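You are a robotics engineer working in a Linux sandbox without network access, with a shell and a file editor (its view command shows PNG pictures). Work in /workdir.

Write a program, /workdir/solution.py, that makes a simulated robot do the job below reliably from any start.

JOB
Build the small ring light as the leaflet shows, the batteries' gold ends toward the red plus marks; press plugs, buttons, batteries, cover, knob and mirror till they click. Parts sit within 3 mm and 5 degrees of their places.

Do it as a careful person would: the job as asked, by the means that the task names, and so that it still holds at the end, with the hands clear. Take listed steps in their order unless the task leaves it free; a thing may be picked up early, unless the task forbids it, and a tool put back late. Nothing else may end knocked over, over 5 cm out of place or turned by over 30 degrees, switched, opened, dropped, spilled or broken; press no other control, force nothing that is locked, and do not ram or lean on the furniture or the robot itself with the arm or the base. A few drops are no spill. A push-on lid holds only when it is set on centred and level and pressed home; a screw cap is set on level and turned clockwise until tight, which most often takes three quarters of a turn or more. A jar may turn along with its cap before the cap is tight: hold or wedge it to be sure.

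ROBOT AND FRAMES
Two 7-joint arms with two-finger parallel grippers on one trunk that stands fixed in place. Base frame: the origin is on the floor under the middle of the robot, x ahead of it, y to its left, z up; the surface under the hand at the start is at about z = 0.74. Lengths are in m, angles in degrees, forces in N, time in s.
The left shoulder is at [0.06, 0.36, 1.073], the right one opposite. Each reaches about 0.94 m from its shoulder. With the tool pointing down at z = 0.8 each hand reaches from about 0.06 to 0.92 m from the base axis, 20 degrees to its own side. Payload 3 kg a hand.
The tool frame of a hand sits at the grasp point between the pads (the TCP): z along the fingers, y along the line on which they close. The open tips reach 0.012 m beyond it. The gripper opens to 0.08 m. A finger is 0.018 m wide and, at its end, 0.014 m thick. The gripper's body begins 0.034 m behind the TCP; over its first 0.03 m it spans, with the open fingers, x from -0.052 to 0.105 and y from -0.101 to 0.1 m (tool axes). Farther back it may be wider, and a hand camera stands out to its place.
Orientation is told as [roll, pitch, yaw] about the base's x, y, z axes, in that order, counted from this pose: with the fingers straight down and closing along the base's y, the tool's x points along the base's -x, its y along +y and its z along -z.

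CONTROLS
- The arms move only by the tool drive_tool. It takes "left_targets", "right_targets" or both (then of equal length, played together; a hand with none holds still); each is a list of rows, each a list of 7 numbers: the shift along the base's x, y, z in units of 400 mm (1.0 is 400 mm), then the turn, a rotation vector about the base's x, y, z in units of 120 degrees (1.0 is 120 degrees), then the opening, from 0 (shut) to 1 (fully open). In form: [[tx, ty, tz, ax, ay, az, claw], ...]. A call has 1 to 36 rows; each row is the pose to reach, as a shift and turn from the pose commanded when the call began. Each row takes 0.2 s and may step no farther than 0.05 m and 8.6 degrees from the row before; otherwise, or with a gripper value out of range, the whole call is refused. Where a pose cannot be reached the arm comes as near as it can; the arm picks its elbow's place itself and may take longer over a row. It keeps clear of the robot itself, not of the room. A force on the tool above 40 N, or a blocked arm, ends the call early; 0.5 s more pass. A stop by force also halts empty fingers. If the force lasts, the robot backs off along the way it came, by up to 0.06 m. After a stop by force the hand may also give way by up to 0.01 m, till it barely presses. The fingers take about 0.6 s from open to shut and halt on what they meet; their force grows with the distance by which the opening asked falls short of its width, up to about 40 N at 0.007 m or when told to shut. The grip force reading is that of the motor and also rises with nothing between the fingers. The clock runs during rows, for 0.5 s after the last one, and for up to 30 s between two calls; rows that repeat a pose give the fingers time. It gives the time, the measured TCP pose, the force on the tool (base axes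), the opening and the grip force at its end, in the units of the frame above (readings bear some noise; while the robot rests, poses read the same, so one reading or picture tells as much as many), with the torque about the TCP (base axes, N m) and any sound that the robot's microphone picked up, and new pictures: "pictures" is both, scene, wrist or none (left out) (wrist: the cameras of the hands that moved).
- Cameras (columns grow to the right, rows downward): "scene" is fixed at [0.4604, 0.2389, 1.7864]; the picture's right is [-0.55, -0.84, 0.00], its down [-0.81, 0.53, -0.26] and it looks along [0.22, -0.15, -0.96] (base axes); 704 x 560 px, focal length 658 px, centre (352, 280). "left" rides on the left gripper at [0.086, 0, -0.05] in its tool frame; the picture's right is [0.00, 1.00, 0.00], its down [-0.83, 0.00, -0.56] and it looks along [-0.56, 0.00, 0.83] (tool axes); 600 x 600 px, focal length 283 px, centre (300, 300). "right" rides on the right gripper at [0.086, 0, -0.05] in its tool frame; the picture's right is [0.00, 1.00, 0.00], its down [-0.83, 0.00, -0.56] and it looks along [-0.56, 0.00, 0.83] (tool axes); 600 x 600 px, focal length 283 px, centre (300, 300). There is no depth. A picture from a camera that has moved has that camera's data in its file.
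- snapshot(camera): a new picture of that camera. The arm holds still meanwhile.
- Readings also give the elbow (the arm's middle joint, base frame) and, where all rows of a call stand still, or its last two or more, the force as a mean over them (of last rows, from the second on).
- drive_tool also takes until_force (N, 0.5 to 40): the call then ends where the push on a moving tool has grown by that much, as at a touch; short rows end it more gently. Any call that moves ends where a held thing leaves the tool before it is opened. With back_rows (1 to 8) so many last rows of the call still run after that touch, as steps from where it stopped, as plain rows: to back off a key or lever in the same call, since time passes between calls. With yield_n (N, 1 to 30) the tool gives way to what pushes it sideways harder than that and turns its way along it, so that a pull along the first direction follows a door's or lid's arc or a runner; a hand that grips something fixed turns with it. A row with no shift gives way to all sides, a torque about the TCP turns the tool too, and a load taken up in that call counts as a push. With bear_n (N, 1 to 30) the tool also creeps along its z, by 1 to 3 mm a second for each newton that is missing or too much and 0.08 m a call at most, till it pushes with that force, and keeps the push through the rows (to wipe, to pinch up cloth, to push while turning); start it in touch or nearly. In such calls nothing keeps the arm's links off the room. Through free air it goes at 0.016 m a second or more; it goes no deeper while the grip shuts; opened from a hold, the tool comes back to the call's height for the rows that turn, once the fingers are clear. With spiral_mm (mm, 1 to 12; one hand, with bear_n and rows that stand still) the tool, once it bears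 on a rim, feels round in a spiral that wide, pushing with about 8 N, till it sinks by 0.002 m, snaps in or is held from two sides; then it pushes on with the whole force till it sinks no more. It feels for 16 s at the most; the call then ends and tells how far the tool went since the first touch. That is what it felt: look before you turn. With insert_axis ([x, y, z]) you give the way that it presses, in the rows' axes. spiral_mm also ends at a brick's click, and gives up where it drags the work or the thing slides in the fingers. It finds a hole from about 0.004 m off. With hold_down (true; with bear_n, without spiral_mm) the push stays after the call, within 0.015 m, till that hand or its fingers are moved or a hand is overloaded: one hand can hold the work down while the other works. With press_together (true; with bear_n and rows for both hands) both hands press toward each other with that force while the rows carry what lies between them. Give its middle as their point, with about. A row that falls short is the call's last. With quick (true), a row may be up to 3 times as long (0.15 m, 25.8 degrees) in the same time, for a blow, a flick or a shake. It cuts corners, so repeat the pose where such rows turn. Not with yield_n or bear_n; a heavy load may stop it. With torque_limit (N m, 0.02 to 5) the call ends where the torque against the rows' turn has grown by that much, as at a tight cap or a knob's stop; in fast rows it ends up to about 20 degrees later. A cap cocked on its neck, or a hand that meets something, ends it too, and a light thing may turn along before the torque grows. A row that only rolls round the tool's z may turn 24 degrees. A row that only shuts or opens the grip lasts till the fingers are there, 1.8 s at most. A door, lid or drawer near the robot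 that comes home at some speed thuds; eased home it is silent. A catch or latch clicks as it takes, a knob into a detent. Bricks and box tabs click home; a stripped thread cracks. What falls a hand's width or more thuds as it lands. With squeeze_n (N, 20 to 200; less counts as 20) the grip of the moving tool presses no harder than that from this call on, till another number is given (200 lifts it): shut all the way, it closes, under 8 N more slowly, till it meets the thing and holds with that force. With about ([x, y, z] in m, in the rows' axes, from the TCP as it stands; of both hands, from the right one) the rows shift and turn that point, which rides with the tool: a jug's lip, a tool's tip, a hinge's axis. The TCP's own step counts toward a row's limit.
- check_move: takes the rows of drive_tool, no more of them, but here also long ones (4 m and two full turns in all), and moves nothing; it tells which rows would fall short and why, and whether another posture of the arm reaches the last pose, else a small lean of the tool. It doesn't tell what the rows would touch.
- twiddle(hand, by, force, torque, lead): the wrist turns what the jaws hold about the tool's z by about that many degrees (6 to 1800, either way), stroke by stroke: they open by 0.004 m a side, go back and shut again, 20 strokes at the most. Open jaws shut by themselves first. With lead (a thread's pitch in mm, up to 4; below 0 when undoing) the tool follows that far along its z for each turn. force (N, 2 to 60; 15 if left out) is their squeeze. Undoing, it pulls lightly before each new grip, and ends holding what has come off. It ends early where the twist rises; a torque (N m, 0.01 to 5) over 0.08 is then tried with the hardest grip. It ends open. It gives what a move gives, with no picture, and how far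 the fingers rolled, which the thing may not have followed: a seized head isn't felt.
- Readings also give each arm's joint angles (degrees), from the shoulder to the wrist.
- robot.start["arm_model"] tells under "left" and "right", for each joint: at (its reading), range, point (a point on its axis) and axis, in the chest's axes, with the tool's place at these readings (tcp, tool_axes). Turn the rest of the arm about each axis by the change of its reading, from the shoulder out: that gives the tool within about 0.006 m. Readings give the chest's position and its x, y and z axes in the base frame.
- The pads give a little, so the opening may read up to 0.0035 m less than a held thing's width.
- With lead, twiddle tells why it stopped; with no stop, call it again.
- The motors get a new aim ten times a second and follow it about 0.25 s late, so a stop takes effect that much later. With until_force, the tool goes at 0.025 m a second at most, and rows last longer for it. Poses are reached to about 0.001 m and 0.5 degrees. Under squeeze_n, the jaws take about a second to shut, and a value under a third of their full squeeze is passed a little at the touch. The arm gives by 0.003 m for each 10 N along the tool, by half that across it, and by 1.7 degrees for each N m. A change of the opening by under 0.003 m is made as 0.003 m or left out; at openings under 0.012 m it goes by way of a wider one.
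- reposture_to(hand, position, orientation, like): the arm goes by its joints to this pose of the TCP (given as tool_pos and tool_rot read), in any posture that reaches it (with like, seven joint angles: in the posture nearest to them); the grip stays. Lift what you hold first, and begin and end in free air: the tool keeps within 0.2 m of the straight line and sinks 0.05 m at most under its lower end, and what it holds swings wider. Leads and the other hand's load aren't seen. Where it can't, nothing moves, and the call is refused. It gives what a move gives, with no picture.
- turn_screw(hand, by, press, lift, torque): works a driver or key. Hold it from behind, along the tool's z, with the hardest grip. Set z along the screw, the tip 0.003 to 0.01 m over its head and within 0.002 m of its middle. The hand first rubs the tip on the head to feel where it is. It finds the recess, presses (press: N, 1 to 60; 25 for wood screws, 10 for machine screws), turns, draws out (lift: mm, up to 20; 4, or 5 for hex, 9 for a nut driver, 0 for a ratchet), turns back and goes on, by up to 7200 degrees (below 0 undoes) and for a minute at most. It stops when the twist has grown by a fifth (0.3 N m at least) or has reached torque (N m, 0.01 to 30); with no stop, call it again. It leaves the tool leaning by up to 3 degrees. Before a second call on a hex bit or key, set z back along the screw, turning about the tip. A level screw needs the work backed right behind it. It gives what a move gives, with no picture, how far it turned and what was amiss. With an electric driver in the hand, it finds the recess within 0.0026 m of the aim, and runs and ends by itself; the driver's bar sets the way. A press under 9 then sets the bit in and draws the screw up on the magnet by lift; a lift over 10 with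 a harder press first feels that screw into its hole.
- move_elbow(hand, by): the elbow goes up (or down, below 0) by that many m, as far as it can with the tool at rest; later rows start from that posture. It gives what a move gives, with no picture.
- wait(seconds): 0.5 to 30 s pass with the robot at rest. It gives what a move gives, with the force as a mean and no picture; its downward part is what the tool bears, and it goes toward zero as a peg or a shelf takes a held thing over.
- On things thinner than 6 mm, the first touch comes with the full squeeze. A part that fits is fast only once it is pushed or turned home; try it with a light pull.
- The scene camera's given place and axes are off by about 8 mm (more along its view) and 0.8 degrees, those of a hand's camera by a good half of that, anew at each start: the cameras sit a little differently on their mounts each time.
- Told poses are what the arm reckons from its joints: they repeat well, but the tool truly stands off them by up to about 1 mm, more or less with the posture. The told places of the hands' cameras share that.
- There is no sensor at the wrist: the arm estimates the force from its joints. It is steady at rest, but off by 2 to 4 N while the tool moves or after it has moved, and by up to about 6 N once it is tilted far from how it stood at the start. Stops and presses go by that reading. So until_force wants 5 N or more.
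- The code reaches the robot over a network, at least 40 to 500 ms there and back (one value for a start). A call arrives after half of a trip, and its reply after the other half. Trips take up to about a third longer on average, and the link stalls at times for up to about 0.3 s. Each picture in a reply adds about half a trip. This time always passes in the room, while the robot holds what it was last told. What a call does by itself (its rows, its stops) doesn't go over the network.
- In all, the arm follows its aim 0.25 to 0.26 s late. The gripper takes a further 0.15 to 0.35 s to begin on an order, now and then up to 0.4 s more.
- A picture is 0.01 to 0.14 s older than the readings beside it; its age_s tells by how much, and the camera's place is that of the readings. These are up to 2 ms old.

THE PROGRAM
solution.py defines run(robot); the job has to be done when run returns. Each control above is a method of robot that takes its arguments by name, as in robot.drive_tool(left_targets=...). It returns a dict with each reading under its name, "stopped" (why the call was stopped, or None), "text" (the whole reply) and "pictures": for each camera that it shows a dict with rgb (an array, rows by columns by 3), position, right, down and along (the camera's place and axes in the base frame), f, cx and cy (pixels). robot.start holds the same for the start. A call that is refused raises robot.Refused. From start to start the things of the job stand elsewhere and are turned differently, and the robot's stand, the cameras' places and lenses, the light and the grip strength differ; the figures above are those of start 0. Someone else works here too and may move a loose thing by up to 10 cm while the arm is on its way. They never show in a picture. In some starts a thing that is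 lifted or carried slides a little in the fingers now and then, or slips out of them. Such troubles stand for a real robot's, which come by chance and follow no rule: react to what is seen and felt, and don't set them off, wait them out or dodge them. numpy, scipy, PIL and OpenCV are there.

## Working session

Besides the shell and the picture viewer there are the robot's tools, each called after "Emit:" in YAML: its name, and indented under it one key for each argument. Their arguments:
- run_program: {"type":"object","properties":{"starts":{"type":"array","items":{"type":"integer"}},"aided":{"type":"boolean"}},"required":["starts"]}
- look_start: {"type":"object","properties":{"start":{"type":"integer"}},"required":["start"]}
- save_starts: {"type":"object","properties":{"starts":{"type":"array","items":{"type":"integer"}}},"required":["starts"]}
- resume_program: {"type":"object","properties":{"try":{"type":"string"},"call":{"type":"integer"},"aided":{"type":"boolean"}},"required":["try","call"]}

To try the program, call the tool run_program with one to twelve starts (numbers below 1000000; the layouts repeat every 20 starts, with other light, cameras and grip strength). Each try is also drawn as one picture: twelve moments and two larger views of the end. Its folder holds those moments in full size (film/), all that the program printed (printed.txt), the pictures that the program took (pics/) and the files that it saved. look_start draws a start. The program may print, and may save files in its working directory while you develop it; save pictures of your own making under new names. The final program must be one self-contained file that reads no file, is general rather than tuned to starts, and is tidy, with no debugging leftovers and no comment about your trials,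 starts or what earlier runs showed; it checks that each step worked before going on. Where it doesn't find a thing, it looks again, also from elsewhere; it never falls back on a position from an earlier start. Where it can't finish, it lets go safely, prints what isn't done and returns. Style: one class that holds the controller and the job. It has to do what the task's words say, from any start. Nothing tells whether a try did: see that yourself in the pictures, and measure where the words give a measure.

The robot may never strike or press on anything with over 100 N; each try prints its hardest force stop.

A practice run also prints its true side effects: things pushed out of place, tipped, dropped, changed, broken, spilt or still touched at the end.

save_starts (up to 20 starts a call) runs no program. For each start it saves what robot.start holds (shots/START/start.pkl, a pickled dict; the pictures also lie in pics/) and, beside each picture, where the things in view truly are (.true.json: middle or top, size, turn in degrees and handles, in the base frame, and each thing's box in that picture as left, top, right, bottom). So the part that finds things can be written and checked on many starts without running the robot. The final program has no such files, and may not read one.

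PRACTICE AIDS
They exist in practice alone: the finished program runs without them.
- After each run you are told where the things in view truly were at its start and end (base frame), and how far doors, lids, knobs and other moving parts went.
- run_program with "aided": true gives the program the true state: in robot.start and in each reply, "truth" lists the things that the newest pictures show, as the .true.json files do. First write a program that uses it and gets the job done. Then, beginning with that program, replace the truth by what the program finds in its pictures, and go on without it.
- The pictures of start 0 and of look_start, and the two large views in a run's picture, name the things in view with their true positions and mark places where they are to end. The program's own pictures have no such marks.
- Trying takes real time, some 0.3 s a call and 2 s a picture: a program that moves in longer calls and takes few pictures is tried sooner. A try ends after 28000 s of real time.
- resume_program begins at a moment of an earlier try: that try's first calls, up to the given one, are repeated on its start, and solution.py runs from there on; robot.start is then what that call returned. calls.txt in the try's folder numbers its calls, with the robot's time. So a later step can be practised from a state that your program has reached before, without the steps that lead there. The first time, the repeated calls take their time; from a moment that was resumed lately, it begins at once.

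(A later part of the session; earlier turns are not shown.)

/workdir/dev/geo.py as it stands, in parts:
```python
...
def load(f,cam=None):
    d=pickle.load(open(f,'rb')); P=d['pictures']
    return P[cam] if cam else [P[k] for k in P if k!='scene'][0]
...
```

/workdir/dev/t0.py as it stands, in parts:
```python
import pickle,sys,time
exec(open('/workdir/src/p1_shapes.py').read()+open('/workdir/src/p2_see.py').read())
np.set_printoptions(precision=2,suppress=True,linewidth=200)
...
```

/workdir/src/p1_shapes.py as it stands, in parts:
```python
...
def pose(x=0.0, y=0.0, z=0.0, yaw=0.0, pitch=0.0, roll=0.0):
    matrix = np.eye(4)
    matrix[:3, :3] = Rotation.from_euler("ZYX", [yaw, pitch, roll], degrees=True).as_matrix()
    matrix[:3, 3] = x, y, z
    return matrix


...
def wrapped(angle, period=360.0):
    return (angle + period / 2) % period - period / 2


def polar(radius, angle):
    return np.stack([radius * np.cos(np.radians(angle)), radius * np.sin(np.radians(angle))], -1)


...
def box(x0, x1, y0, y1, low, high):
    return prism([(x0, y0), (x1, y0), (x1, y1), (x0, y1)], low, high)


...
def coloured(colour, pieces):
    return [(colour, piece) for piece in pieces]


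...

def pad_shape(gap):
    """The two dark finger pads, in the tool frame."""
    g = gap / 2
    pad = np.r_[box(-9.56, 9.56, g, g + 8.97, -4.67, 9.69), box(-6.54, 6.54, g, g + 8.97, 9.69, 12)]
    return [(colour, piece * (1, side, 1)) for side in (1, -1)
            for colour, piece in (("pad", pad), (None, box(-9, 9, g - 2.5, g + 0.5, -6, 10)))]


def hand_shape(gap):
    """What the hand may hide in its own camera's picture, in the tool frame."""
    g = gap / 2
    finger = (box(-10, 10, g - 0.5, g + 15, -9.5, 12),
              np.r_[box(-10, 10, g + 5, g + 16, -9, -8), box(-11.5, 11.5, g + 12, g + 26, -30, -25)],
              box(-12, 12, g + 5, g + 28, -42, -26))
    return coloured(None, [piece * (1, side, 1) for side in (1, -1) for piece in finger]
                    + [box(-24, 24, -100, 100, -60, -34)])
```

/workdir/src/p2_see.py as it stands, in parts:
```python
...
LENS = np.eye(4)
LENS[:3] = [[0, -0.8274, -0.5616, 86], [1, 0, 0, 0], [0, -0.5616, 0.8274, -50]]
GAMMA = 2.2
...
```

View /workdir/start0/pics/000_scene.png

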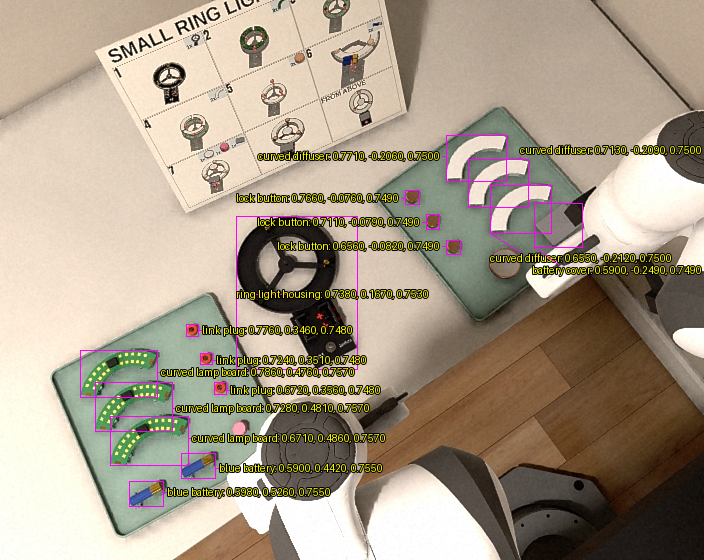

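```bash
cd /workdir; ls runs/004_start11 runs/007_start11 runs/008_start11 runs/003_start0 runs/002_start1 | head -220 | tr '\n' ' '; ls shots/0 shots/0/pics; cat shots/0/pics/*scene*true.json | head -c 3000
```

```text
runs/002_start1: pics  runs/003_start0: calls.txt film film.png h0.pkl h1.pkl h2.pkl h3.pkl h4.pkl h5.pkl leaf0.pkl leaf1.pkl leaf2.pkl leaf3.pkl leaf4.pkl pics printed.txt solution.py t0.pkl t1.pkl t2.pkl t3.pkl u0.pkl u1.pkl u2.pkl  runs/004_start11: La0.pkl La1.pkl La2.pkl La3.pkl La4.pkl Lb0.pkl Lb1.pkl Lb2.pkl Lb3.pkl Lb4.pkl Lc0.pkl Lc1.pkl Lc2.pkl Lc3.pkl Lc4.pkl Ld0.pkl Ld1.pkl Ld2.pkl Le0.pkl Lf0.pkl Lf1.pkl Lf2.pkl Lf3.pkl Lf4.pkl Lg0.pkl Lg1.pkl Lg2.pkl Lg3.pkl Lg4.pkl Lo0.pkl Lo1.pkl Lo2.pkl Lo3.pkl Ra0.pkl Ra1.pkl Ra2.pkl Ra3.pkl Ra4.pkl Re0.pkl Rf0.pkl Rf1.pkl Rf2.pkl Rf3.pkl Rf4.pkl Rg0.pkl Rg1.pkl Rg2.pkl Rg3.pkl Rg4.pkl calls.txt film film.png pics printed.txt solution.py  runs/007_start11: batt0_0.pkl batt0_1.pkl batt0_2.pkl batt0_3.pkl board0_0.pkl board0_1.pkl board0_2.pkl board0_3.pkl board1_0.pkl board1_1.pkl board1_2.pkl board1_3.pkl board2_0.pkl board2_1.pkl board2_2.pkl board2_3.pkl button0_0.pkl button0_1.pkl button0_2.pkl button0_3.pkl button1_0.pkl button1_1.pkl button1_2.pkl button1_3.pkl button2_0.pkl button2_1.pkl button2_2.pkl button2_3.pkl calls.txt diff0_0.pkl diff0_1.pkl diff0_2.pkl diff0_3.pkl diff1_0.pkl diff1_1.pkl diff1_2.pkl diff1_3.pkl diff2_0.pkl diff2_1.pkl diff2_2.pkl diff2_3.pkl film film.png pics plug0_0.pkl plug0_1.pkl plug0_2.pkl plug0_3.pkl plug1_0.pkl plug1_1.pkl plug1_2.pkl plug1_3.pkl plug2_0.pkl plug2_1.pkl plug2_2.pkl plug2_3.pkl printed.txt solution.py  runs/008_start11: batt0_0.pkl batt0_1.pkl batt0_2.pkl batt0_3.pkl batt1_0.pkl batt1_1.pkl batt1_2.pkl batt1_3.pkl batt1p_1.pkl batt1p_2.pkl batt1p_3.pkl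 button0_0.pkl button0_1.pkl button0_2.pkl button0_3.pkl button1_0.pkl button1_1.pkl button1_2.pkl button1_3.pkl button2_0.pkl button2_1.pkl button2_2.pkl button2_3.pkl calls.txt cover_0.pkl cover_1.pkl cover_2.pkl cover_3.pkl diff1_0.pkl diff1_1.pkl diff1_2.pkl diff1_3.pkl diff2_0.pkl diff2_1.pkl diff2_2.pkl diff2_3.pkl film film.png knob_0.pkl knob_1.pkl knob_2.pkl knob_3.pkl mirror_0.pkl mirror_1.pkl mirror_2.pkl mirror_3.pkl pics printed.txt solution.py shots/0:
pics
start.pkl

shots/0/pics:
000_left.json
000_left.png
000_left.true.json
000_right.json
000_right.png
000_right.true.json
000_scene.json
000_scene.png
000_scene.true.json
{"time_s": 0.0, "things": [{"name": "ring light housing", "centre": [0.738, 0.167, 0.753], "size": [0.166, 0.259, 0.027], "yaw": -96.0, "tilt": 0, "foot_top_z": [0.74, 0.767], "box": [236, 216, 357, 369]}, {"name": "curved lamp board", "centre": [0.786, 0.476, 0.757], "size": [0.13, 0.048, 0.01], "yaw": -95.0, "tilt": 0, "foot_top_z": [0.752, 0.762], "box": [80, 350, 157, 397]}, {"name": "curved diffuser", "centre": [0.771, -0.206, 0.75], "size": [0.13, 0.048, 0.013], "yaw": -87.0, "tilt": 0, "foot_top_z": [0.744, 0.757], "box": [446, 135, 506, 181]}, {"name": "curved lamp board", "centre": [0.728, 0.481, 0.757], "size": [0.13, 0.048, 0.01], "yaw": -95.0, "tilt": 0, "foot_top_z": [0.752, 0.762], "box": [95, 382, 172, 431]}, {"name": "curved diffuser", "centre": [0.713, -0.209, 0.75], "size": [0.13, 0.048, 0.013], "yaw": -87.0, "tilt": 0, "foot_top_z": [0.744, 0.757], "box": [468, 159, 528, 207]}, {"name": "curved lamp board", "centre": [0.671, 0.486, 0.757], "size": [0.13, 0.048, 0.01], "yaw": -95.0, "tilt": 0, "foot_top_z": [0.752, 0.762], "box": [110, 416, 188, 465]}, {"name": "curved diffuser", "centre": [0.655, -0.212, 0.75], "size":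 [0.13, 0.048, 0.013], "yaw": -87.0, "tilt": 0, "foot_top_z": [0.744, 0.757], "box": [490, 185, 551, 233]}, {"name": "link plug", "centre": [0.776, 0.346, 0.748], "size": [0.017, 0.017, 0.009], "yaw": -95.0, "tilt": 0, "foot_top_z": [0.744, 0.753], "box": [186, 324, 198, 336]}, {"name": "lock button", "centre": [0.766, -0.076, 0.749], "size": [0.022, 0.022, 0.01], "yaw": -87.0, "tilt": 0, "foot_top_z": [0.744, 0.754], "box": [405, 190, 419, 204]}, {"name": "link plug", "centre": [0.724, 0.351, 0.748], "size": [0.017, 0.017, 0.009], "yaw": -95.0, "tilt": 0, "foot_top_z": [0.744, 0.753], "box": [200, 353, 212, 364]}, {"name": "lock button", "centre": [0.711, -0.079, 0.749], "size": [0.022, 0.022, 0.01], "yaw": -87.0, "tilt": 0, "foot_top_z": [0.744, 0.754], "box": [426, 214, 439, 229]}, {"name": "link plug", "centre": [0.672, 0.356, 0.748], "size": [0.017, 0.017, 0.009], "yaw": -95.0, "tilt": 0, "foot_top_z": [0.744, 0.753], "box": [214, 382, 226, 394]}, {"name": "lock button", "centre": [0.656, -0.082, 0.749], "size": [0.022, 0.022, 0.01], "yaw": -87.0, "tilt": 0, "foot_top_z": [0.744, 0.754], "box": [446, 240, 460, 254]}, {"name": "blue battery", "centre": [0.598, 0.526, 0.755], "size": [0.05, 0.014, 0.014], "yaw": -95.0, "tilt": 9, "foot_top_z": [0.747, 0.763], "box": [129, 481, 163, 506]}, {"name": "blue battery", "centre": [0.59, 0.442, 0.755], "size": [0.05, 0.014, 0.014], "yaw": -95.0, "tilt": 9, "foot_top_z": [0.747, 0.763], "box": [181, 453, 215, 478]}, {"name": "battery cover", "centre": [0.59, -0.249, 0.749], "size": [0.064, 0.047, 0.01], "yaw": -87.0, "tilt": 0, "foot_top_z": [0.744, 0.753], "box": [534, 203, 582, 247]}]}
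```

```bash
cd /workdir; grep -n "" runs/007_start11/printed.txt | cut -c1-120 | sed -n '1,38p'; echo ...; cut -c1-110 runs/008_start11/printed.txt | sed -n '1,40p'
```

```text
1:board0 grip t 7.7 z 0.7681 cmd 0.7685 F [-2.0, -0.1, 1.6] gap 0.0152  {}
2:board0 over t 13.2 z 0.7718 cmd 0.772 F [-1.9, 0.9, 0.3] gap 0.0152  {}
3:board0 touch t 15.3 z 0.7631 cmd 0.7631 F [-2.4, 0.3, 1.4] gap 0.0152 stop {'stopped in row 7 (left hand)': "the force
4:   ease t 16.3 z 0.7631 cmd 0.7631 F [-2.4, 0.2, 1.5] gap 0.0152  {}
5:board1 grip t 27.0 z 0.7688 cmd 0.7685 F [-1.3, 0.3, 1.4] gap 0.0149  {}
6:board1 over t 34.6 z 0.7723 cmd 0.772 F [-1.9, 1.2, -0.5] gap 0.0149  {}
7:board1 touch t 36.7 z 0.7616 cmd 0.7616 F [-1.5, 0.2, 2.0] gap 0.0149 stop {'stopped in row 7 (left hand)': "the force
8:   ease t 37.8 z 0.7616 cmd 0.7616 F [-1.5, 0.2, 2.0] gap 0.0149  {}
9:board2 grip t 50.5 z 0.7688 cmd 0.7685 F [-1.1, 1.5, 0.8] gap 0.0149  {}
10:board2 over t 55.6 z 0.772 cmd 0.772 F [-1.1, 0.9, 0.9] gap 0.0149  {}
11:board2 touch t 57.9 z 0.7619 cmd 0.7619 F [-0.7, 2.2, 0.0] gap 0.0149 stop {'stopped in row 9 (left hand)': "the forc
12:   ease t 59.0 z 0.7619 cmd 0.7619 F [-0.5, 2.4, 0.2] gap 0.0149  {}
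13:plug0 grip t 68.9 z 0.7596 cmd 0.7595 F [-1.6, 1.9, 0.7] gap 0.0158  {}
14:plug0 over t 73.3 z 0.7848 cmd 0.785 F [-2.3, 0.3, 1.2] gap 0.0158  {}
15:plug0 touch t 75.7 z 0.7717 cmd 0.7717 F [-0.7, 0.0, 1.6] gap 0.0158 stop {'stopped in row 9 (left hand)': "the force
16:    t 76.9 z 0.7712 cmd 0.7707 F [-1.1, 0.1, 2.9] gap 0.0158  {}
17:    t 78.2 z 0.7707 cmd 0.7697 F [-0.9, 0.2, 3.5] gap 0.0158  {}
18:    t 79.4 z 0.77 cmd 0.7687 F [-1.4, 0.6, 4.5] gap 0.0158  {}
19:    t 80.7 z 0.7698 cmd 0.7677 F [-1.9, 1.0, 5.8] gap 0.0158  {}
20:    t 81.9 z 0.7695 cmd 0.7667 F [-2.5, 1.4, 7.3] gap 0.0158  {}
21:    t 83.1 z 0.7691 cmd 0.7657 F [-3.5, 1.8, 9.2] gap 0.0158  {}
22:    t 84.4 z 0.769 cmd 0.7647 F [-3.6, 2.1, 9.8] gap 0.0158  {}
23:    t 85.6 z 0.7678 cmd 0.7637 F [-4.4, 2.2, 9.8] gap 0.0158  {}
24:    t 86.9 z 0.7674 cmd 0.7627 F [-5.2, 2.7, 10.8] gap 0.0158  {}
25:    t 88.1 z 0.7669 cmd 0.7617 F [-6.2, 3.2, 12.3] gap 0.0158  {}
26:    t 89.4 z 0.7667 cmd 0.7607 F [-6.6, 3.5, 12.9] gap 0.0158  {}
27:    t 90.6 z 0.7632 cmd 0.7597 F [-2.4, 2.5, 7.0] gap 0.0158  {'heard': 'snap'}
28:    t 91.8 z 0.7632 cmd 0.7587 F [-4.8, 2.5, 8.6] gap 0.0158  {}
29:    t 93.1 z 0.7632 cmd 0.7577 F [-1.7, 1.2, 9.3] gap 0.0158  {}
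30:    t 94.3 z 0.7631 cmd 0.7567 F [-6.8, 3.4, 12.8] gap 0.0158  {}
31:    t 95.6 z 0.7631 cmd 0.7557 F [-3.7, 2.4, 13.6] gap 0.0158  {}
32:    t 96.8 z 0.7631 cmd 0.7547 F [-4.6, 2.9, 15.6] gap 0.0158  {}
33:    t 98.1 z 0.7631 cmd 0.7537 F [-5.4, 3.5, 17.6] gap 0.0158  {}
34:    t 99.3 z 0.763 cmd 0.7527 F [-6.2, 4.1, 19.5] gap 0.0158  {}
35:    t 100.5 z 0.763 cmd 0.7517 F [-7.2, 4.5, 21.4] gap 0.0158  {}
36:force: [-0.16, -1.42, 0.01]
37:right_wrist_torque: [0.05, -0.07, 0.09]
38:right_finger_gap: 0.08
...
diff1 grip t 227.1 z 0.7628 cmd 0.7625 F [-0.7, -1.0, 0.6] gap 0.0248  {}
diff1 over t 236.6 z 0.7723 cmd 0.772 F [-0.1, -2.2, 0.2] gap 0.0248  {}
    t 237.8 z 0.7711 cmd 0.771 F [0.6, -1.9, 0.2] gap 0.0248  {}
    t 239.1 z 0.7701 cmd 0.77 F [0.7, -0.8, 0.8] gap 0.0248  {}
    t 240.3 z 0.7694 cmd 0.769 F [1.2, -0.4, 0.1] gap 0.0248  {}
    t 241.6 z 0.7681 cmd 0.768 F [-0.1, -0.9, 0.4] gap 0.0248  {}
    t 242.8 z 0.7671 cmd 0.767 F [0.2, -1.1, 1.2] gap 0.0248  {}
    t 244.0 z 0.7664 cmd 0.766 F [0.0, -0.4, 2.4] gap 0.0248  {}
    t 245.3 z 0.7663 cmd 0.765 F [-0.1, -0.9, 4.0] gap 0.0248  {}
    t 246.5 z 0.7662 cmd 0.764 F [-0.4, -1.5, 5.9] gap 0.0248  {}
    t 247.8 z 0.7662 cmd 0.763 F [-0.5, -1.4, 7.6] gap 0.0248  {}
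   ease t 248.8 z 0.7664 cmd 0.7662 F [0.7, -0.5, 1.6] gap 0.0248  {}
diff2 grip t 259.6 z 0.7626 cmd 0.7625 F [-0.2, -0.7, 0.1] gap 0.0248  {}
diff2 over t 264.5 z 0.7724 cmd 0.772 F [1.1, -1.0, -0.1] gap 0.0248  {}
    t 265.8 z 0.7713 cmd 0.771 F [0.3, -2.5, 0.2] gap 0.0248  {}
    t 267.0 z 0.7706 cmd 0.77 F [-0.8, -1.9, 0.3] gap 0.0248  {}
    t 268.2 z 0.7696 cmd 0.769 F [-0.3, -0.8, 0.3] gap 0.0248  {}
    t 269.5 z 0.7685 cmd 0.768 F [0.3, -0.9, 0.4] gap 0.0248  {}
    t 270.7 z 0.7674 cmd 0.767 F [0.1, -1.4, -0.1] gap 0.0248  {}
    t 272.0 z 0.7666 cmd 0.766 F [-0.5, -1.4, 0.9] gap 0.0248  {}
    t 273.2 z 0.7665 cmd 0.765 F [-0.6, -1.4, 3.1] gap 0.0248  {}
    t 274.4 z 0.7664 cmd 0.764 F [-0.9, -2.0, 5.3] gap 0.0248  {}
    t 275.7 z 0.7663 cmd 0.763 F [-2.0, -2.7, 7.5] gap 0.0248  {}
   ease t 276.7 z 0.7666 cmd 0.7663 F [0.3, -2.0, 2.3] gap 0.0248  {}
button0 grip t 286.8 z 0.7598 cmd 0.759 F [-0.1, -1.1, 0.2] gap 0.0211  {}
button0 over t 291.4 z 0.7839 cmd 0.783 F [-0.3, -0.3, 0.6] gap 0.0211  {}
    t 292.7 z 0.7825 cmd 0.782 F [0.3, -1.3, -0.4] gap 0.0211  {}
    t 293.9 z 0.7816 cmd 0.781 F [0.4, -0.8, 0.0] gap 0.0211  {}
    t 295.2 z 0.7806 cmd 0.78 F [-1.1, -1.4, 0.7] gap 0.0211  {}
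    t 296.4 z 0.7801 cmd 0.779 F [-1.4, -1.5, 1.1] gap 0.0211  {}
    t 297.6 z 0.7789 cmd 0.778 F [0.2, -1.1, 0.7] gap 0.0211  {}
    t 298.9 z 0.7781 cmd 0.777 F [0.1, -1.4, 1.4] gap 0.0211  {}
    t 300.1 z 0.778 cmd 0.776 F [-0.9, -1.9, 4.4] gap 0.0211  {}
    t 301.4 z 0.7779 cmd 0.775 F [-1.9, -2.7, 6.6] gap 0.0211  {}
    t 302.6 z 0.7779 cmd 0.774 F [-1.9, -2.6, 6.5] gap 0.0211  {}
    t 303.9 z 0.7779 cmd 0.773 F [-2.7, -3.1, 8.5] gap 0.0211  {}
    t 305.1 z 0.7769 cmd 0.772 F [-3.6, -2.9, 9.7] gap 0.0211  {'heard': 'snap'}
    t 306.3 z 0.7769 cmd 0.771 F [-3.6, -2.9, 11.3] gap 0.0211  {}
    t 307.6 z 0.7769 cmd 0.77 F [-4.2, -3.4, 13.3] gap 0.0211  {}
    t 308.8 z 0.7769 cmd 0.769 F [-5.1, -4.0, 15.2] gap 0.0211  {}
```

```bash
cd /workdir; cat dev/o3.py; cat > dev/o4.py <<'E'
import pickle,numpy as np,cv2
ims=[]
for s in range(20):
    d=pickle.load(open(f'/workdir/shots/{s}/start.pkl','rb')); p=d['pictures']['scene']
    X,Y=np.meshgrid(np.arange(1150,250,-4.),np.arange(700,-700,-4.),indexing='ij')
    P=np.stack([X,Y,X*0+740],-1)/1000-p['position']
    z=P@p['along']; u=P@p['right']/z*p['f']+p['cx']; v=P@p['down']/z*p['f']+p['cy']
    im=cv2.remap(p['rgb'][...,::-1].copy(),u.astype('f'),v.astype('f'),cv2.INTER_LINEAR)
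    cv2.putText(im,str(s),(3,18),0,.6,(0,0,255),2); ims.append(im)
cv2.imwrite('/workdir/tmp/v.png',np.vstack([np.hstack(ims[i:i+4]) for i in range(0,20,4)]))
E
python dev/o4.py
```

```text
from geo import *
ims=[]
for s in (0,3,6,7,9,16):
    d=pickle.load(open(f'../shots/{s}/start.pkl','rb'))
    res=.002; xs=1.15-np.arange(400)*res; ys=.75-np.arange(700)*res
    X,Y=np.meshgrid(xs,ys,indexing='ij'); P=np.stack([X,Y,0*X+.744],-1)
    out=np.zeros((400,700,3),np.uint8); best=np.full(X.shape,9.)
    for h in('left','right'):
        c=Cam(d['pictures'][h]); uv=c.proj(P).astype(np.float32); im=cv2.remap(c.rgb,uv[...,0],uv[...,1],1)
        dist=np.abs(Y-c.t[1])+9*((uv<0)|(uv>599)).any(-1); k=dist<best; out[k]=im[k]; best[k]=dist[k]
    out=out[...,::-1].copy()
    for x in np.arange(.4,1.15,.1): cv2.line(out,(0,int((1.15-x)/res)),(15,int((1.15-x)/res)),(0,0,255)); cv2.putText(out,f'{x:.1f}',(16,int((1.15-x)/res)),0,.4,(0,0,255))
    for y in(.36,-.36): cv2.circle(out,(int((.75-y)/res),int((1.15-.06)/res)),int(.785/res),(255,0,0))
    cv2.putText(out,str(s),(600,30),0,1,(0,0,255),2); ims.append(out)
cv2.imwrite('../tmp/v.png',np.vstack([np.hstack(ims[i:i+2]) for i in(0,2,4)]))
```

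View /workdir/tmp/v.png

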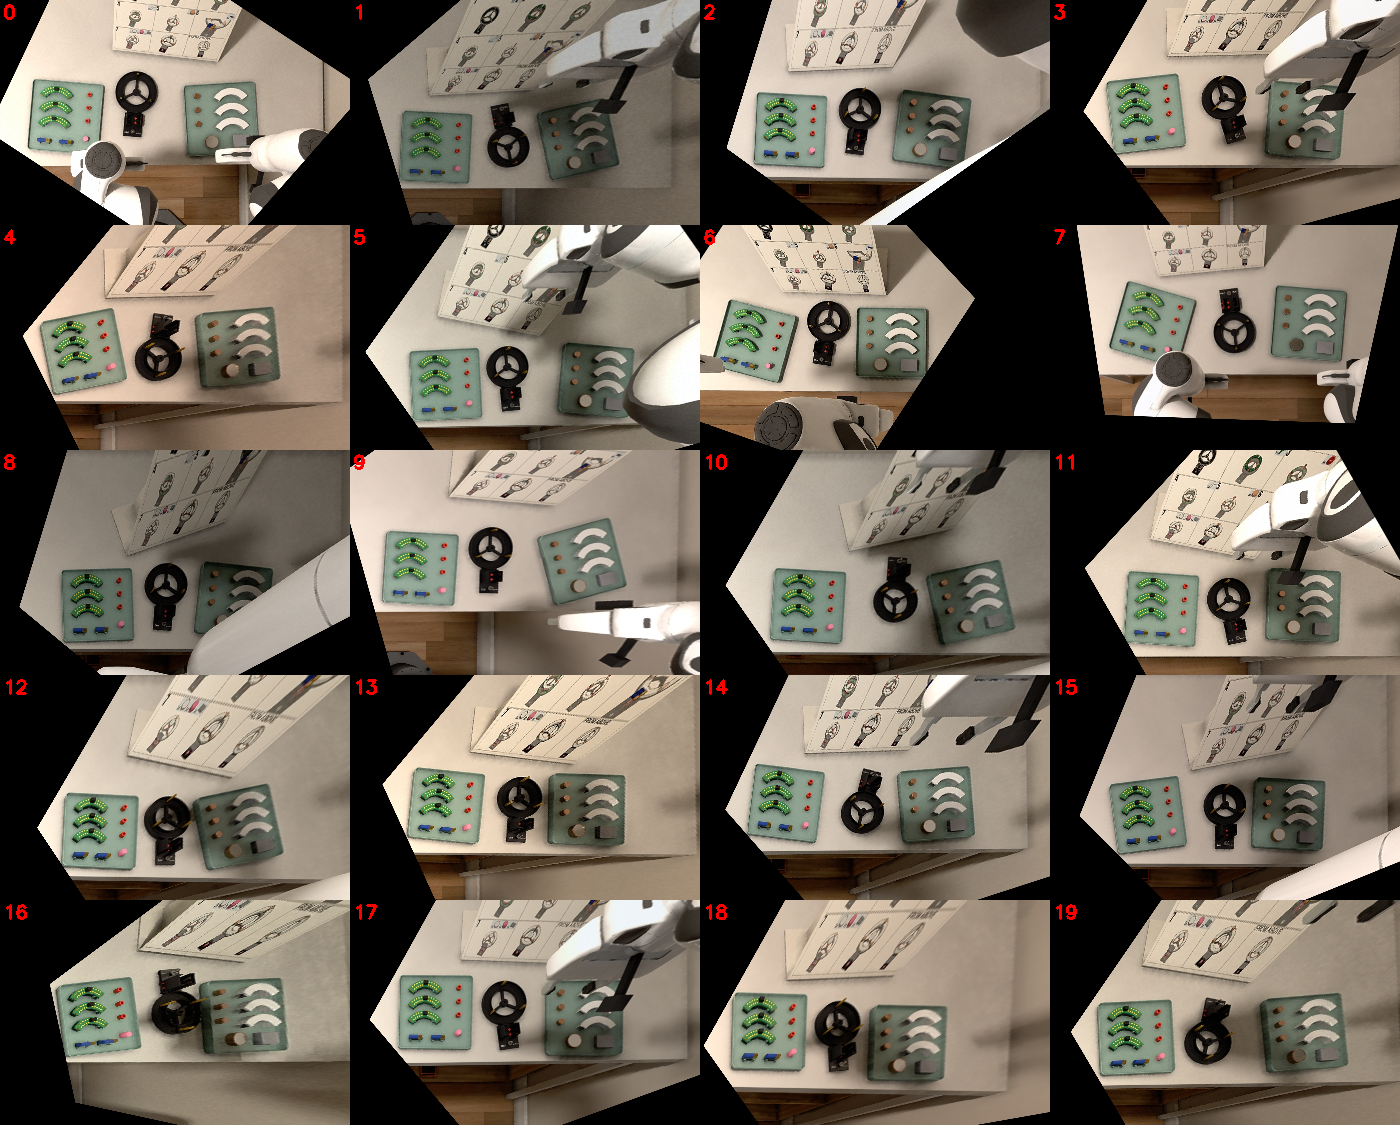

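```bash
cd /workdir; grep -n "stopped\|heard" runs/007_start11/printed.txt | head -3 | cut -c1-400; python - <<'E'
import pickle,numpy as np
d=pickle.load(open('/workdir/runs/008_start11/mirror_2.pkl','rb'))
print(d['text'][:1800]); print([k for k in d])
d=pickle.load(open('/workdir/shots/3/start.pkl','rb')); print(list(d)); print(d['chest position'] if 'chest position' in d else None)
for s in range(20):
    d=pickle.load(open(f'/workdir/shots/{s}/start.pkl','rb')); print(s,d['left_tool_pos'],d['left_tool_rot'],d['right_tool_pos'],d['right_tool_rot'],d['chest position'],d['pictures']['left']['f'])
E
grep -o "out of reach.\{0,200\}" -r runs/007_start11/printed.txt | head -3; grep -B1 -A6 "out of reach" runs/007_start11/printed.txt | cut -c1-400 | head -20
```

```text
3:board0 touch t 15.3 z 0.7631 cmd 0.7631 F [-2.4, 0.3, 1.4] gap 0.0152 stop {'stopped in row 7 (left hand)': "the force on the tool changed by as much as was asked; the commanded pose now lies on the row's line, as far along as the tool got"}
7:board1 touch t 36.7 z 0.7616 cmd 0.7616 F [-1.5, 0.2, 2.0] gap 0.0149 stop {'stopped in row 7 (left hand)': "the force on the tool changed by as much as was asked; the commanded pose now lies on the row's line, as far along as the tool got"}
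11:board2 touch t 57.9 z 0.7619 cmd 0.7619 F [-0.7, 2.2, 0.0] gap 0.0149 stop {'stopped in row 9 (left hand)': "the force on the tool changed by as much as was asked; the commanded pose now lies on the row's line, as far along as the tool got"}
time_s: 513.5
left_tool_pos: [0.4498, 0.4002, 1.0002]
left_tool_rot: [0.1, -0.1, -0.1]
left_ft_force: [-2.5, 1.7, 0.8]
left_wrist_torque: [-0.22, -0.23, 0.06]
left_finger_gap: 0.0
left_finger_force: 19.7
left_joint angles: [40.8, -30.8, -46.8, 151.5, -27.7, 53.9, 15.3]
left_elbow: [0.013, 0.48, 1.373]
right_tool_pos: [0.5714, -0.0093, 0.7649]
right_tool_rot: [-0.2, -0.1, 11.0]
right_ft_force: [1.6, -0.8, 1.0]
right_wrist_torque: [0.06, -0.17, 0.15]
right_finger_gap: 0.0491
right_finger_force: 25.9
right_joint angles: [16.0, 42.2, 18.2, 108.7, -23.3, 32.7, 38.6]
right_elbow: [0.313, -0.261, 1.2541]
right joints allow a turn about the tool's z of: [130.0, -270.0]
chest position: [-0.0001, 0.0, 1.0729]
chest axes: [[1.0, 0.0, 0.0], [0.0, 1.0, 0.0], [0.0, 0.0, 1.0]]
['stopped', 'text', 'time_s', 'left_tool_pos', 'left_tool_rot', 'left_ft_force', 'left_wrist_torque', 'left_finger_gap', 'left_finger_force', 'left_joint angles', 'left_elbow', 'right_tool_pos', 'right_tool_rot', 'right_ft_force', 'right_wrist_torque', 'right_finger_gap', 'right_finger_force', 'right_joint angles', 'right_elbow', "right joints allow a turn about the tool's z of", 'chest position', 'chest axes', 'pictures']
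['stopped', 'text', 'time_s', 'left_tool_pos', 'left_tool_rot', 'left_ft_force', 'left_wrist_torque', 'left_finger_gap', 'left_finger_force', 'left_joint angles', 'left_elbow', 'right_tool_pos', 'right_tool_rot', 'right_ft_force', 'right_wrist_torque', 'right_finger_gap', 'right_finger_force', 'right_joint angles', 'right_elbow', 'chest position', 'chest axes', 'pictures', 'arm_model']
[-0.0, 0.0001, 1.0729]
0 [0.4884, 0.265, 1.0106] [0.0, 0.0, 0.1] [0.5085, -0.1329, 1.013] [0.0, 0.0, 0.0] [0.0001, -0.0001, 1.073] 283.0
1 [0.645, 0.1943, 1.0235] [0.0, 0.1, 0.0] [0.5478, -0.3084, 1.0396] [0.1, 0.1, -0.1] [0.0, -0.0, 1.0731] 283.0
2 [0.6626, 0.2007, 1.0727] [0.0, 0.0, 0.1] [0.5566, -0.2414, 1.0589] [0.0, 0.0, 0.0] [-0.0001, 0.0, 1.0731] 283.0
3 [0.5536, 0.1307, 1.0034] [0.0, 0.0, 0.0] [0.45, -0.2876, 1.0778] [0.0, 0.1, 0.0] [-0.0, 0.0001, 1.0729] 283.0
4 [0.5219, 0.2492, 1.0844] [0.0, -0.1, 0.1] [0.5828, -0.2714, 1.0577] [-0.1, 0.0, 0.1] [0.0001, 0.0, 1.073] 283.0
5 [0.6433, 0.1493, 0.9872] [0.0, 0.1, 0.2] [0.5629, -0.3016, 0.9962] [0.0, 0.0, 0.1] [0.0, -0.0002, 1.0729] 283.0
6 [0.5335, 0.3689, 1.0579] [0.0, 0.1, -0.1] [0.4066, -0.0564, 1.0784] [0.0, 0.0, 0.0] [-0.0003, -0.0, 1.073] 283.0
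7 [0.4787, 0.0788, 1.0084] [0.0, 0.0, 0.1] [0.4914, -0.3824, 0.9823] [0.0, 0.0, 0.0] [-0.0001, -0.0002, 1.0731] 283.0
8 [0.6159, 0.1615, 1.0371] [0.0, 0.0, 0.0] [0.6197, -0.3144, 0.9779] [0.0, 0.0, 0.0] [-0.0001, -0.0001, 1.073] 283.0
9 [0.4618, 0.2414, 1.018] [0.0, 0.0, 0.1] [0.578, -0.2049, 1.0431] [0.0, 0.0, 0.1] [-0.0001, -0.0001, 1.073] 283.0
10 [0.6535, 0.1478, 0.9899] [0.0, 0.0, 0.0] [0.4509, -0.3477, 0.9818] [0.0, 0.0, 0.0] [0.0, -0.0001, 1.0729] 283.0
11 [0.5536, 0.1451, 1.041] [0.0, 0.0, 0.1] [0.4464, -0.287, 1.0584] [0.0, 0.0, 0.1] [-0.0001, 0.0, 1.073] 283.0
12 [0.5054, 0.2011, 1.0351] [0.0, 0.0, 0.0] [0.5727, -0.2558, 1.0875] [0.1, 0.0, 0.0] [-0.0002, -0.0001, 1.0731] 283.0
13 [0.5774, 0.2375, 1.0847] [0.0, 0.0, 0.1] [0.5811, -0.2741, 1.0679] [0.0, 0.0, 0.1] [0.0001, -0.0, 1.073] 283.0
14 [0.4855, 0.1957, 1.0617] [0.0, 0.0, 0.0] [0.5218, -0.3135, 1.0459] [0.0, 0.0, 0.0] [-0.0, -0.0001, 1.073] 283.0
15 [0.6184, 0.1485, 1.0163] [0.0, 0.0, 0.1] [0.5495, -0.3491, 0.9969] [0.0, 0.0, 0.0] [-0.0001, 0.0001, 1.073] 283.0
16 [0.6118, 0.2167, 0.985] [0.0, 0.0, 0.0] [0.4705, -0.25, 0.9939] [-0.1, -0.1, 0.0] [0.0001, -0.0002, 1.0729] 283.0
17 [0.5374, 0.1841, 1.0079] [0.0, 0.0, 0.0] [0.543, -0.1571, 1.0741] [0.0, 0.0, 0.1] [-0.0002, 0.0001, 1.0731] 283.0
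18 [0.5213, 0.3727, 0.9996] [0.0, -0.1, 0.0] [0.5408, -0.1783, 1.0101] [0.0, 0.0, 0.0] [0.0, 0.0, 1.0729] 283.0
19 [0.5529, 0.2712, 0.9981] [0.0, 0.0, 0.1] [0.577, -0.2486, 0.9951] [0.0, 0.0, 0.1] [-0.0001, -0.0001, 1.0731] 283.0
out of reach, approached as far as the arm can': 'row 1 (row 1: joint 7 at its end (1 is at the shoulder); short by 0.015 m and 8.0 degrees)'}
out of reach, approached as far as the arm can': 'row 1 (row 1: joint 7 at its end (1 is at the shoulder); short by 0.009 m and 8.0 degrees)'}
diff1 grip t 227.0 z 0.7616 cmd 0.7625 F [-0.4, -1.5, 1.0] gap 0.0247  {}
diff1 over t 231.5 z 0.7997 cmd 0.7997 F [-0.5, -1.3, 0.3] gap 0.0247  {'right hand out of reach, approached as far as the arm can': 'row 1 (row 1: joint 7 at its end (1 is at the shoulder); short by 0.015 m and 8.0 degrees)'}
diff1 touch t 235.5 z 0.7717 cmd 0.7717 F [0.3, -0.3, 1.3] gap 0.0246 stop {'stopped in row 16 (right hand)': "the force on the tool changed by as much as was asked; the commanded pose now lies on the row's line, as far along as the tool got"}
    t 236.7 z 0.7716 cmd 0.7707 F [0.4, -1.4, 2.1] gap 0.0246  {}
    t 238.0 z 0.7716 cmd 0.7697 F [-0.7, -1.6, 5.5] gap 0.0246  {}
    t 239.2 z 0.7714 cmd 0.7687 F [-0.9, -1.9, 7.2] gap 0.0246  {}
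    t 240.4 z 0.771 cmd 0.7677 F [-1.3, -1.3, 8.9] gap 0.0246  {}
e: [-1.73, -1.36, 9.14]
--
diff2 grip t 250.6 z 0.8 cmd 0.8 F [0.3, 0.2, -1.7] gap 0.0  {}
diff2 over t 253.2 z 0.8 cmd 0.8 F [0.3, 0.1, -1.7] gap 0.0  {'right hand out of reach, approached as far as the arm can': 'row 1 (row 1: joint 7 at its end (1 is at the shoulder); short by 0.009 m and 8.0 degrees)'}
diff2 touch t 256.7 z 0.7778 cmd 0.7778 F [-0.7, -1.7, 1.0] gap 0.0 stop {'stopped in row 14 (right hand)': "the force on the tool changed by as much as was asked; the commanded pose now lies on the row's line, as far along as the tool got"}
    t 257.9 z 0.7777 cmd 0.7768 F [-0.9, -1.7, 3.1] gap 0.0  {}
    t 259.1 z 0.7774 cmd 0.7758 F [-0.9, -1.6, 5.0] gap 0.0  {}
    t 260.4 z 0.7773 cmd 0.7748 F [-0.6, -1.4, 7.7] gap 0.0  {}
    t 261.6 z 0.7773 cmd 0.7738 F [-0.3, -1.4, 7.5] gap 0.0  {}
ght_mean force: [-0.35, -1.35, 7.59]
```

```bash
cd /workdir; mkdir -p old; cp -r src old/src0; python - <<'E'
import re
s=open('/workdir/src/p1_shapes.py').read()
i=s.index('def pad_shape')
s=s[:i]+'''def pad_shape(gap):
    """The two dark finger pads, in the hand's frame."""
    g = gap / 2
    pad = np.r_[box(-9.56, 9.56, g, g + 8.97, -9.69, 4.67), box(-6.54, 6.54, g, g + 8.97, -12, -9.69)]
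    return [(colour, piece * (1, side, 1)) for side in (1, -1)
            for colour, piece in (("pad", pad), (None, box(-9, 9, g - 2.5, g + 0.5, -10, 6)))]


def hand_shape(gap):
    """What the hand may hide in its own camera's picture, in the hand's frame."""
    g = gap / 2
    finger = (box(-10, 10, g - 0.5, g + 15, -12, 9.5),
              np.r_[box(-10, 10, g + 5, g + 16, 8, 9), box(-11.5, 11.5, g + 12, g + 26, 25, 30)],
              box(-12, 12, g + 5, g + 28, 26, 42))
    return coloured(None, [piece * (1, side, 1) for side in (1, -1) for piece in finger]
                    + [box(-24, 24, -100, 100, 34, 60)])
'''
open('/workdir/src/p1_shapes.py','w').write(s)
s=open('/workdir/src/p2_see.py').read()
s=s.replace("LENS[:3] = [[0, -0.8274, -0.5616, 86], [1, 0, 0, 0], [0, -0.5616, 0.8274, -50]]","LENS[:3] = [[0, 0.8274, 0.5616, -86], [1, 0, 0, 0], [0, 0.5616, -0.8274, 50]]")
open('/workdir/src/p2_see.py','w').write(s)
E
cat > dev/rec1.py <<'E'
SHOULDER = {"left": np.array([60, 360, 1073]), "right": np.array([60, -360, 1073])}
SIDE={"left":1,"right":-1}
import pickle
class Rec(RingLightBuilder):
    def __init__(self,robot):
        self.robot,self.reply=robot,robot.start
        self.aim={h:self.measured(h) for h in SIDE}; self.opening={h:80 for h in SIDE}; self.n=0
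    def measured(self,hand):
        return pose(*np.multiply(self.reply[hand+"_tool_pos"],1000),*self.reply[hand+"_tool_rot"][::-1])
    def bearing(self,hand,p):
        d=p[:2]-SHOULDER[hand][:2]; return np.degrees(np.arctan2(d[1],d[0]))
    def coordinates(self,hand,frame):
        yaw,pitch,roll=Rotation.from_matrix(frame[:3,:3]).as_euler("ZYX",degrees=True)
        middle=self.bearing(hand,frame[:3,3])-45*SIDE[hand]
        return np.r_[frame[:3,3],middle+wrapped(yaw-middle),pitch,roll]
    def move(self,hand,goal,hold=0,**k):
        a,b=self.coordinates(hand,self.aim[hand]),self.coordinates(hand,goal)
        count=int(max(np.linalg.norm((b-a)[:3])/45,np.linalg.norm((b-a)[3:])/7.5))+1
        frames=[pose(*(a+(b-a)*min(i/count,1))) for i in range(1,count+hold+1)]
        s=self.aim[hand]
        rows=[np.r_[(f-s)[:3,3]/400,Rotation.from_matrix(f[:3,:3]@s[:3,:3].T).as_rotvec(degrees=True)/120,self.opening[hand]/80].tolist() for f in frames]
        self.reply=self.robot.drive_tool(**{hand+'_targets':rows},**k); self.aim[hand]=goal
        if self.reply['stopped'] or 'out of reach' in self.reply['text']: print('!!',self.reply['text'][-300:]); self.aim[hand]=self.measured(hand)
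    def look(self,hand,target,height,turn,name,back=None):
        az=self.bearing(hand,target); d=np.hypot(*(target[:2]-SHOULDER[hand][:2]))
        p=target[:2]-polar((height+50)*0.6-86,az+turn)
        v=p-SHOULDER[hand][:2]; p=SHOULDER[hand][:2]+v*min(1,775/np.linalg.norm(v))
        g=pose(*p,740+height,az+turn); self.move(hand,g,3,pictures='wrist')
        e=self.coordinates(hand,self.measured(hand))-self.coordinates(hand,g); print(name,e.round(2))
        pickle.dump(self.reply,open(name+'.pkl','wb'))
def run(robot):
    b=Rec(robot); T={}
    tr=robot.start['truth']
    if isinstance(tr,dict): print(list(tr)); tr=sum([v['things'] if isinstance(v,dict) else v for v in tr.values()],[])
    h=[t for t in tr if 'housing' in t['name']][0]; c=np.array(h['centre'])*1000; ring=c[:2]+polar(46.5,h['yaw']+90)
    b.move('right',pose(420,-400,1020)); b.move('left',pose(420,400,1020))
    for hand in SIDE:
        s=SIDE[hand]
        b.move(hand,pose(400,150*s,1050),3,pictures='wrist'); pickle.dump(b.reply,open(hand+'_s0.pkl','wb'))
        p=c[:2]+(-10,290*s)
        b.move(hand,pose(p[0]-100,p[1]-40*s,980),3,pictures='wrist'); pickle.dump(b.reply,open(hand+'_s1.pkl','wb'))
        b.look(hand,p,170,0,hand+'_s2')
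        for i,(height,turn) in enumerate([(170,-25),(75,-50),(75,0),(75,50),(170,25)]):
            b.look(hand,(c[:2]+ring)/2,height,turn,f'{hand}_c{i}')
        b.move(hand,pose(420,400*s,1020))
E
cat src/p1_shapes.py src/p2_see.py dev/rec1.py > solution.py
```

```text
(no output)
```

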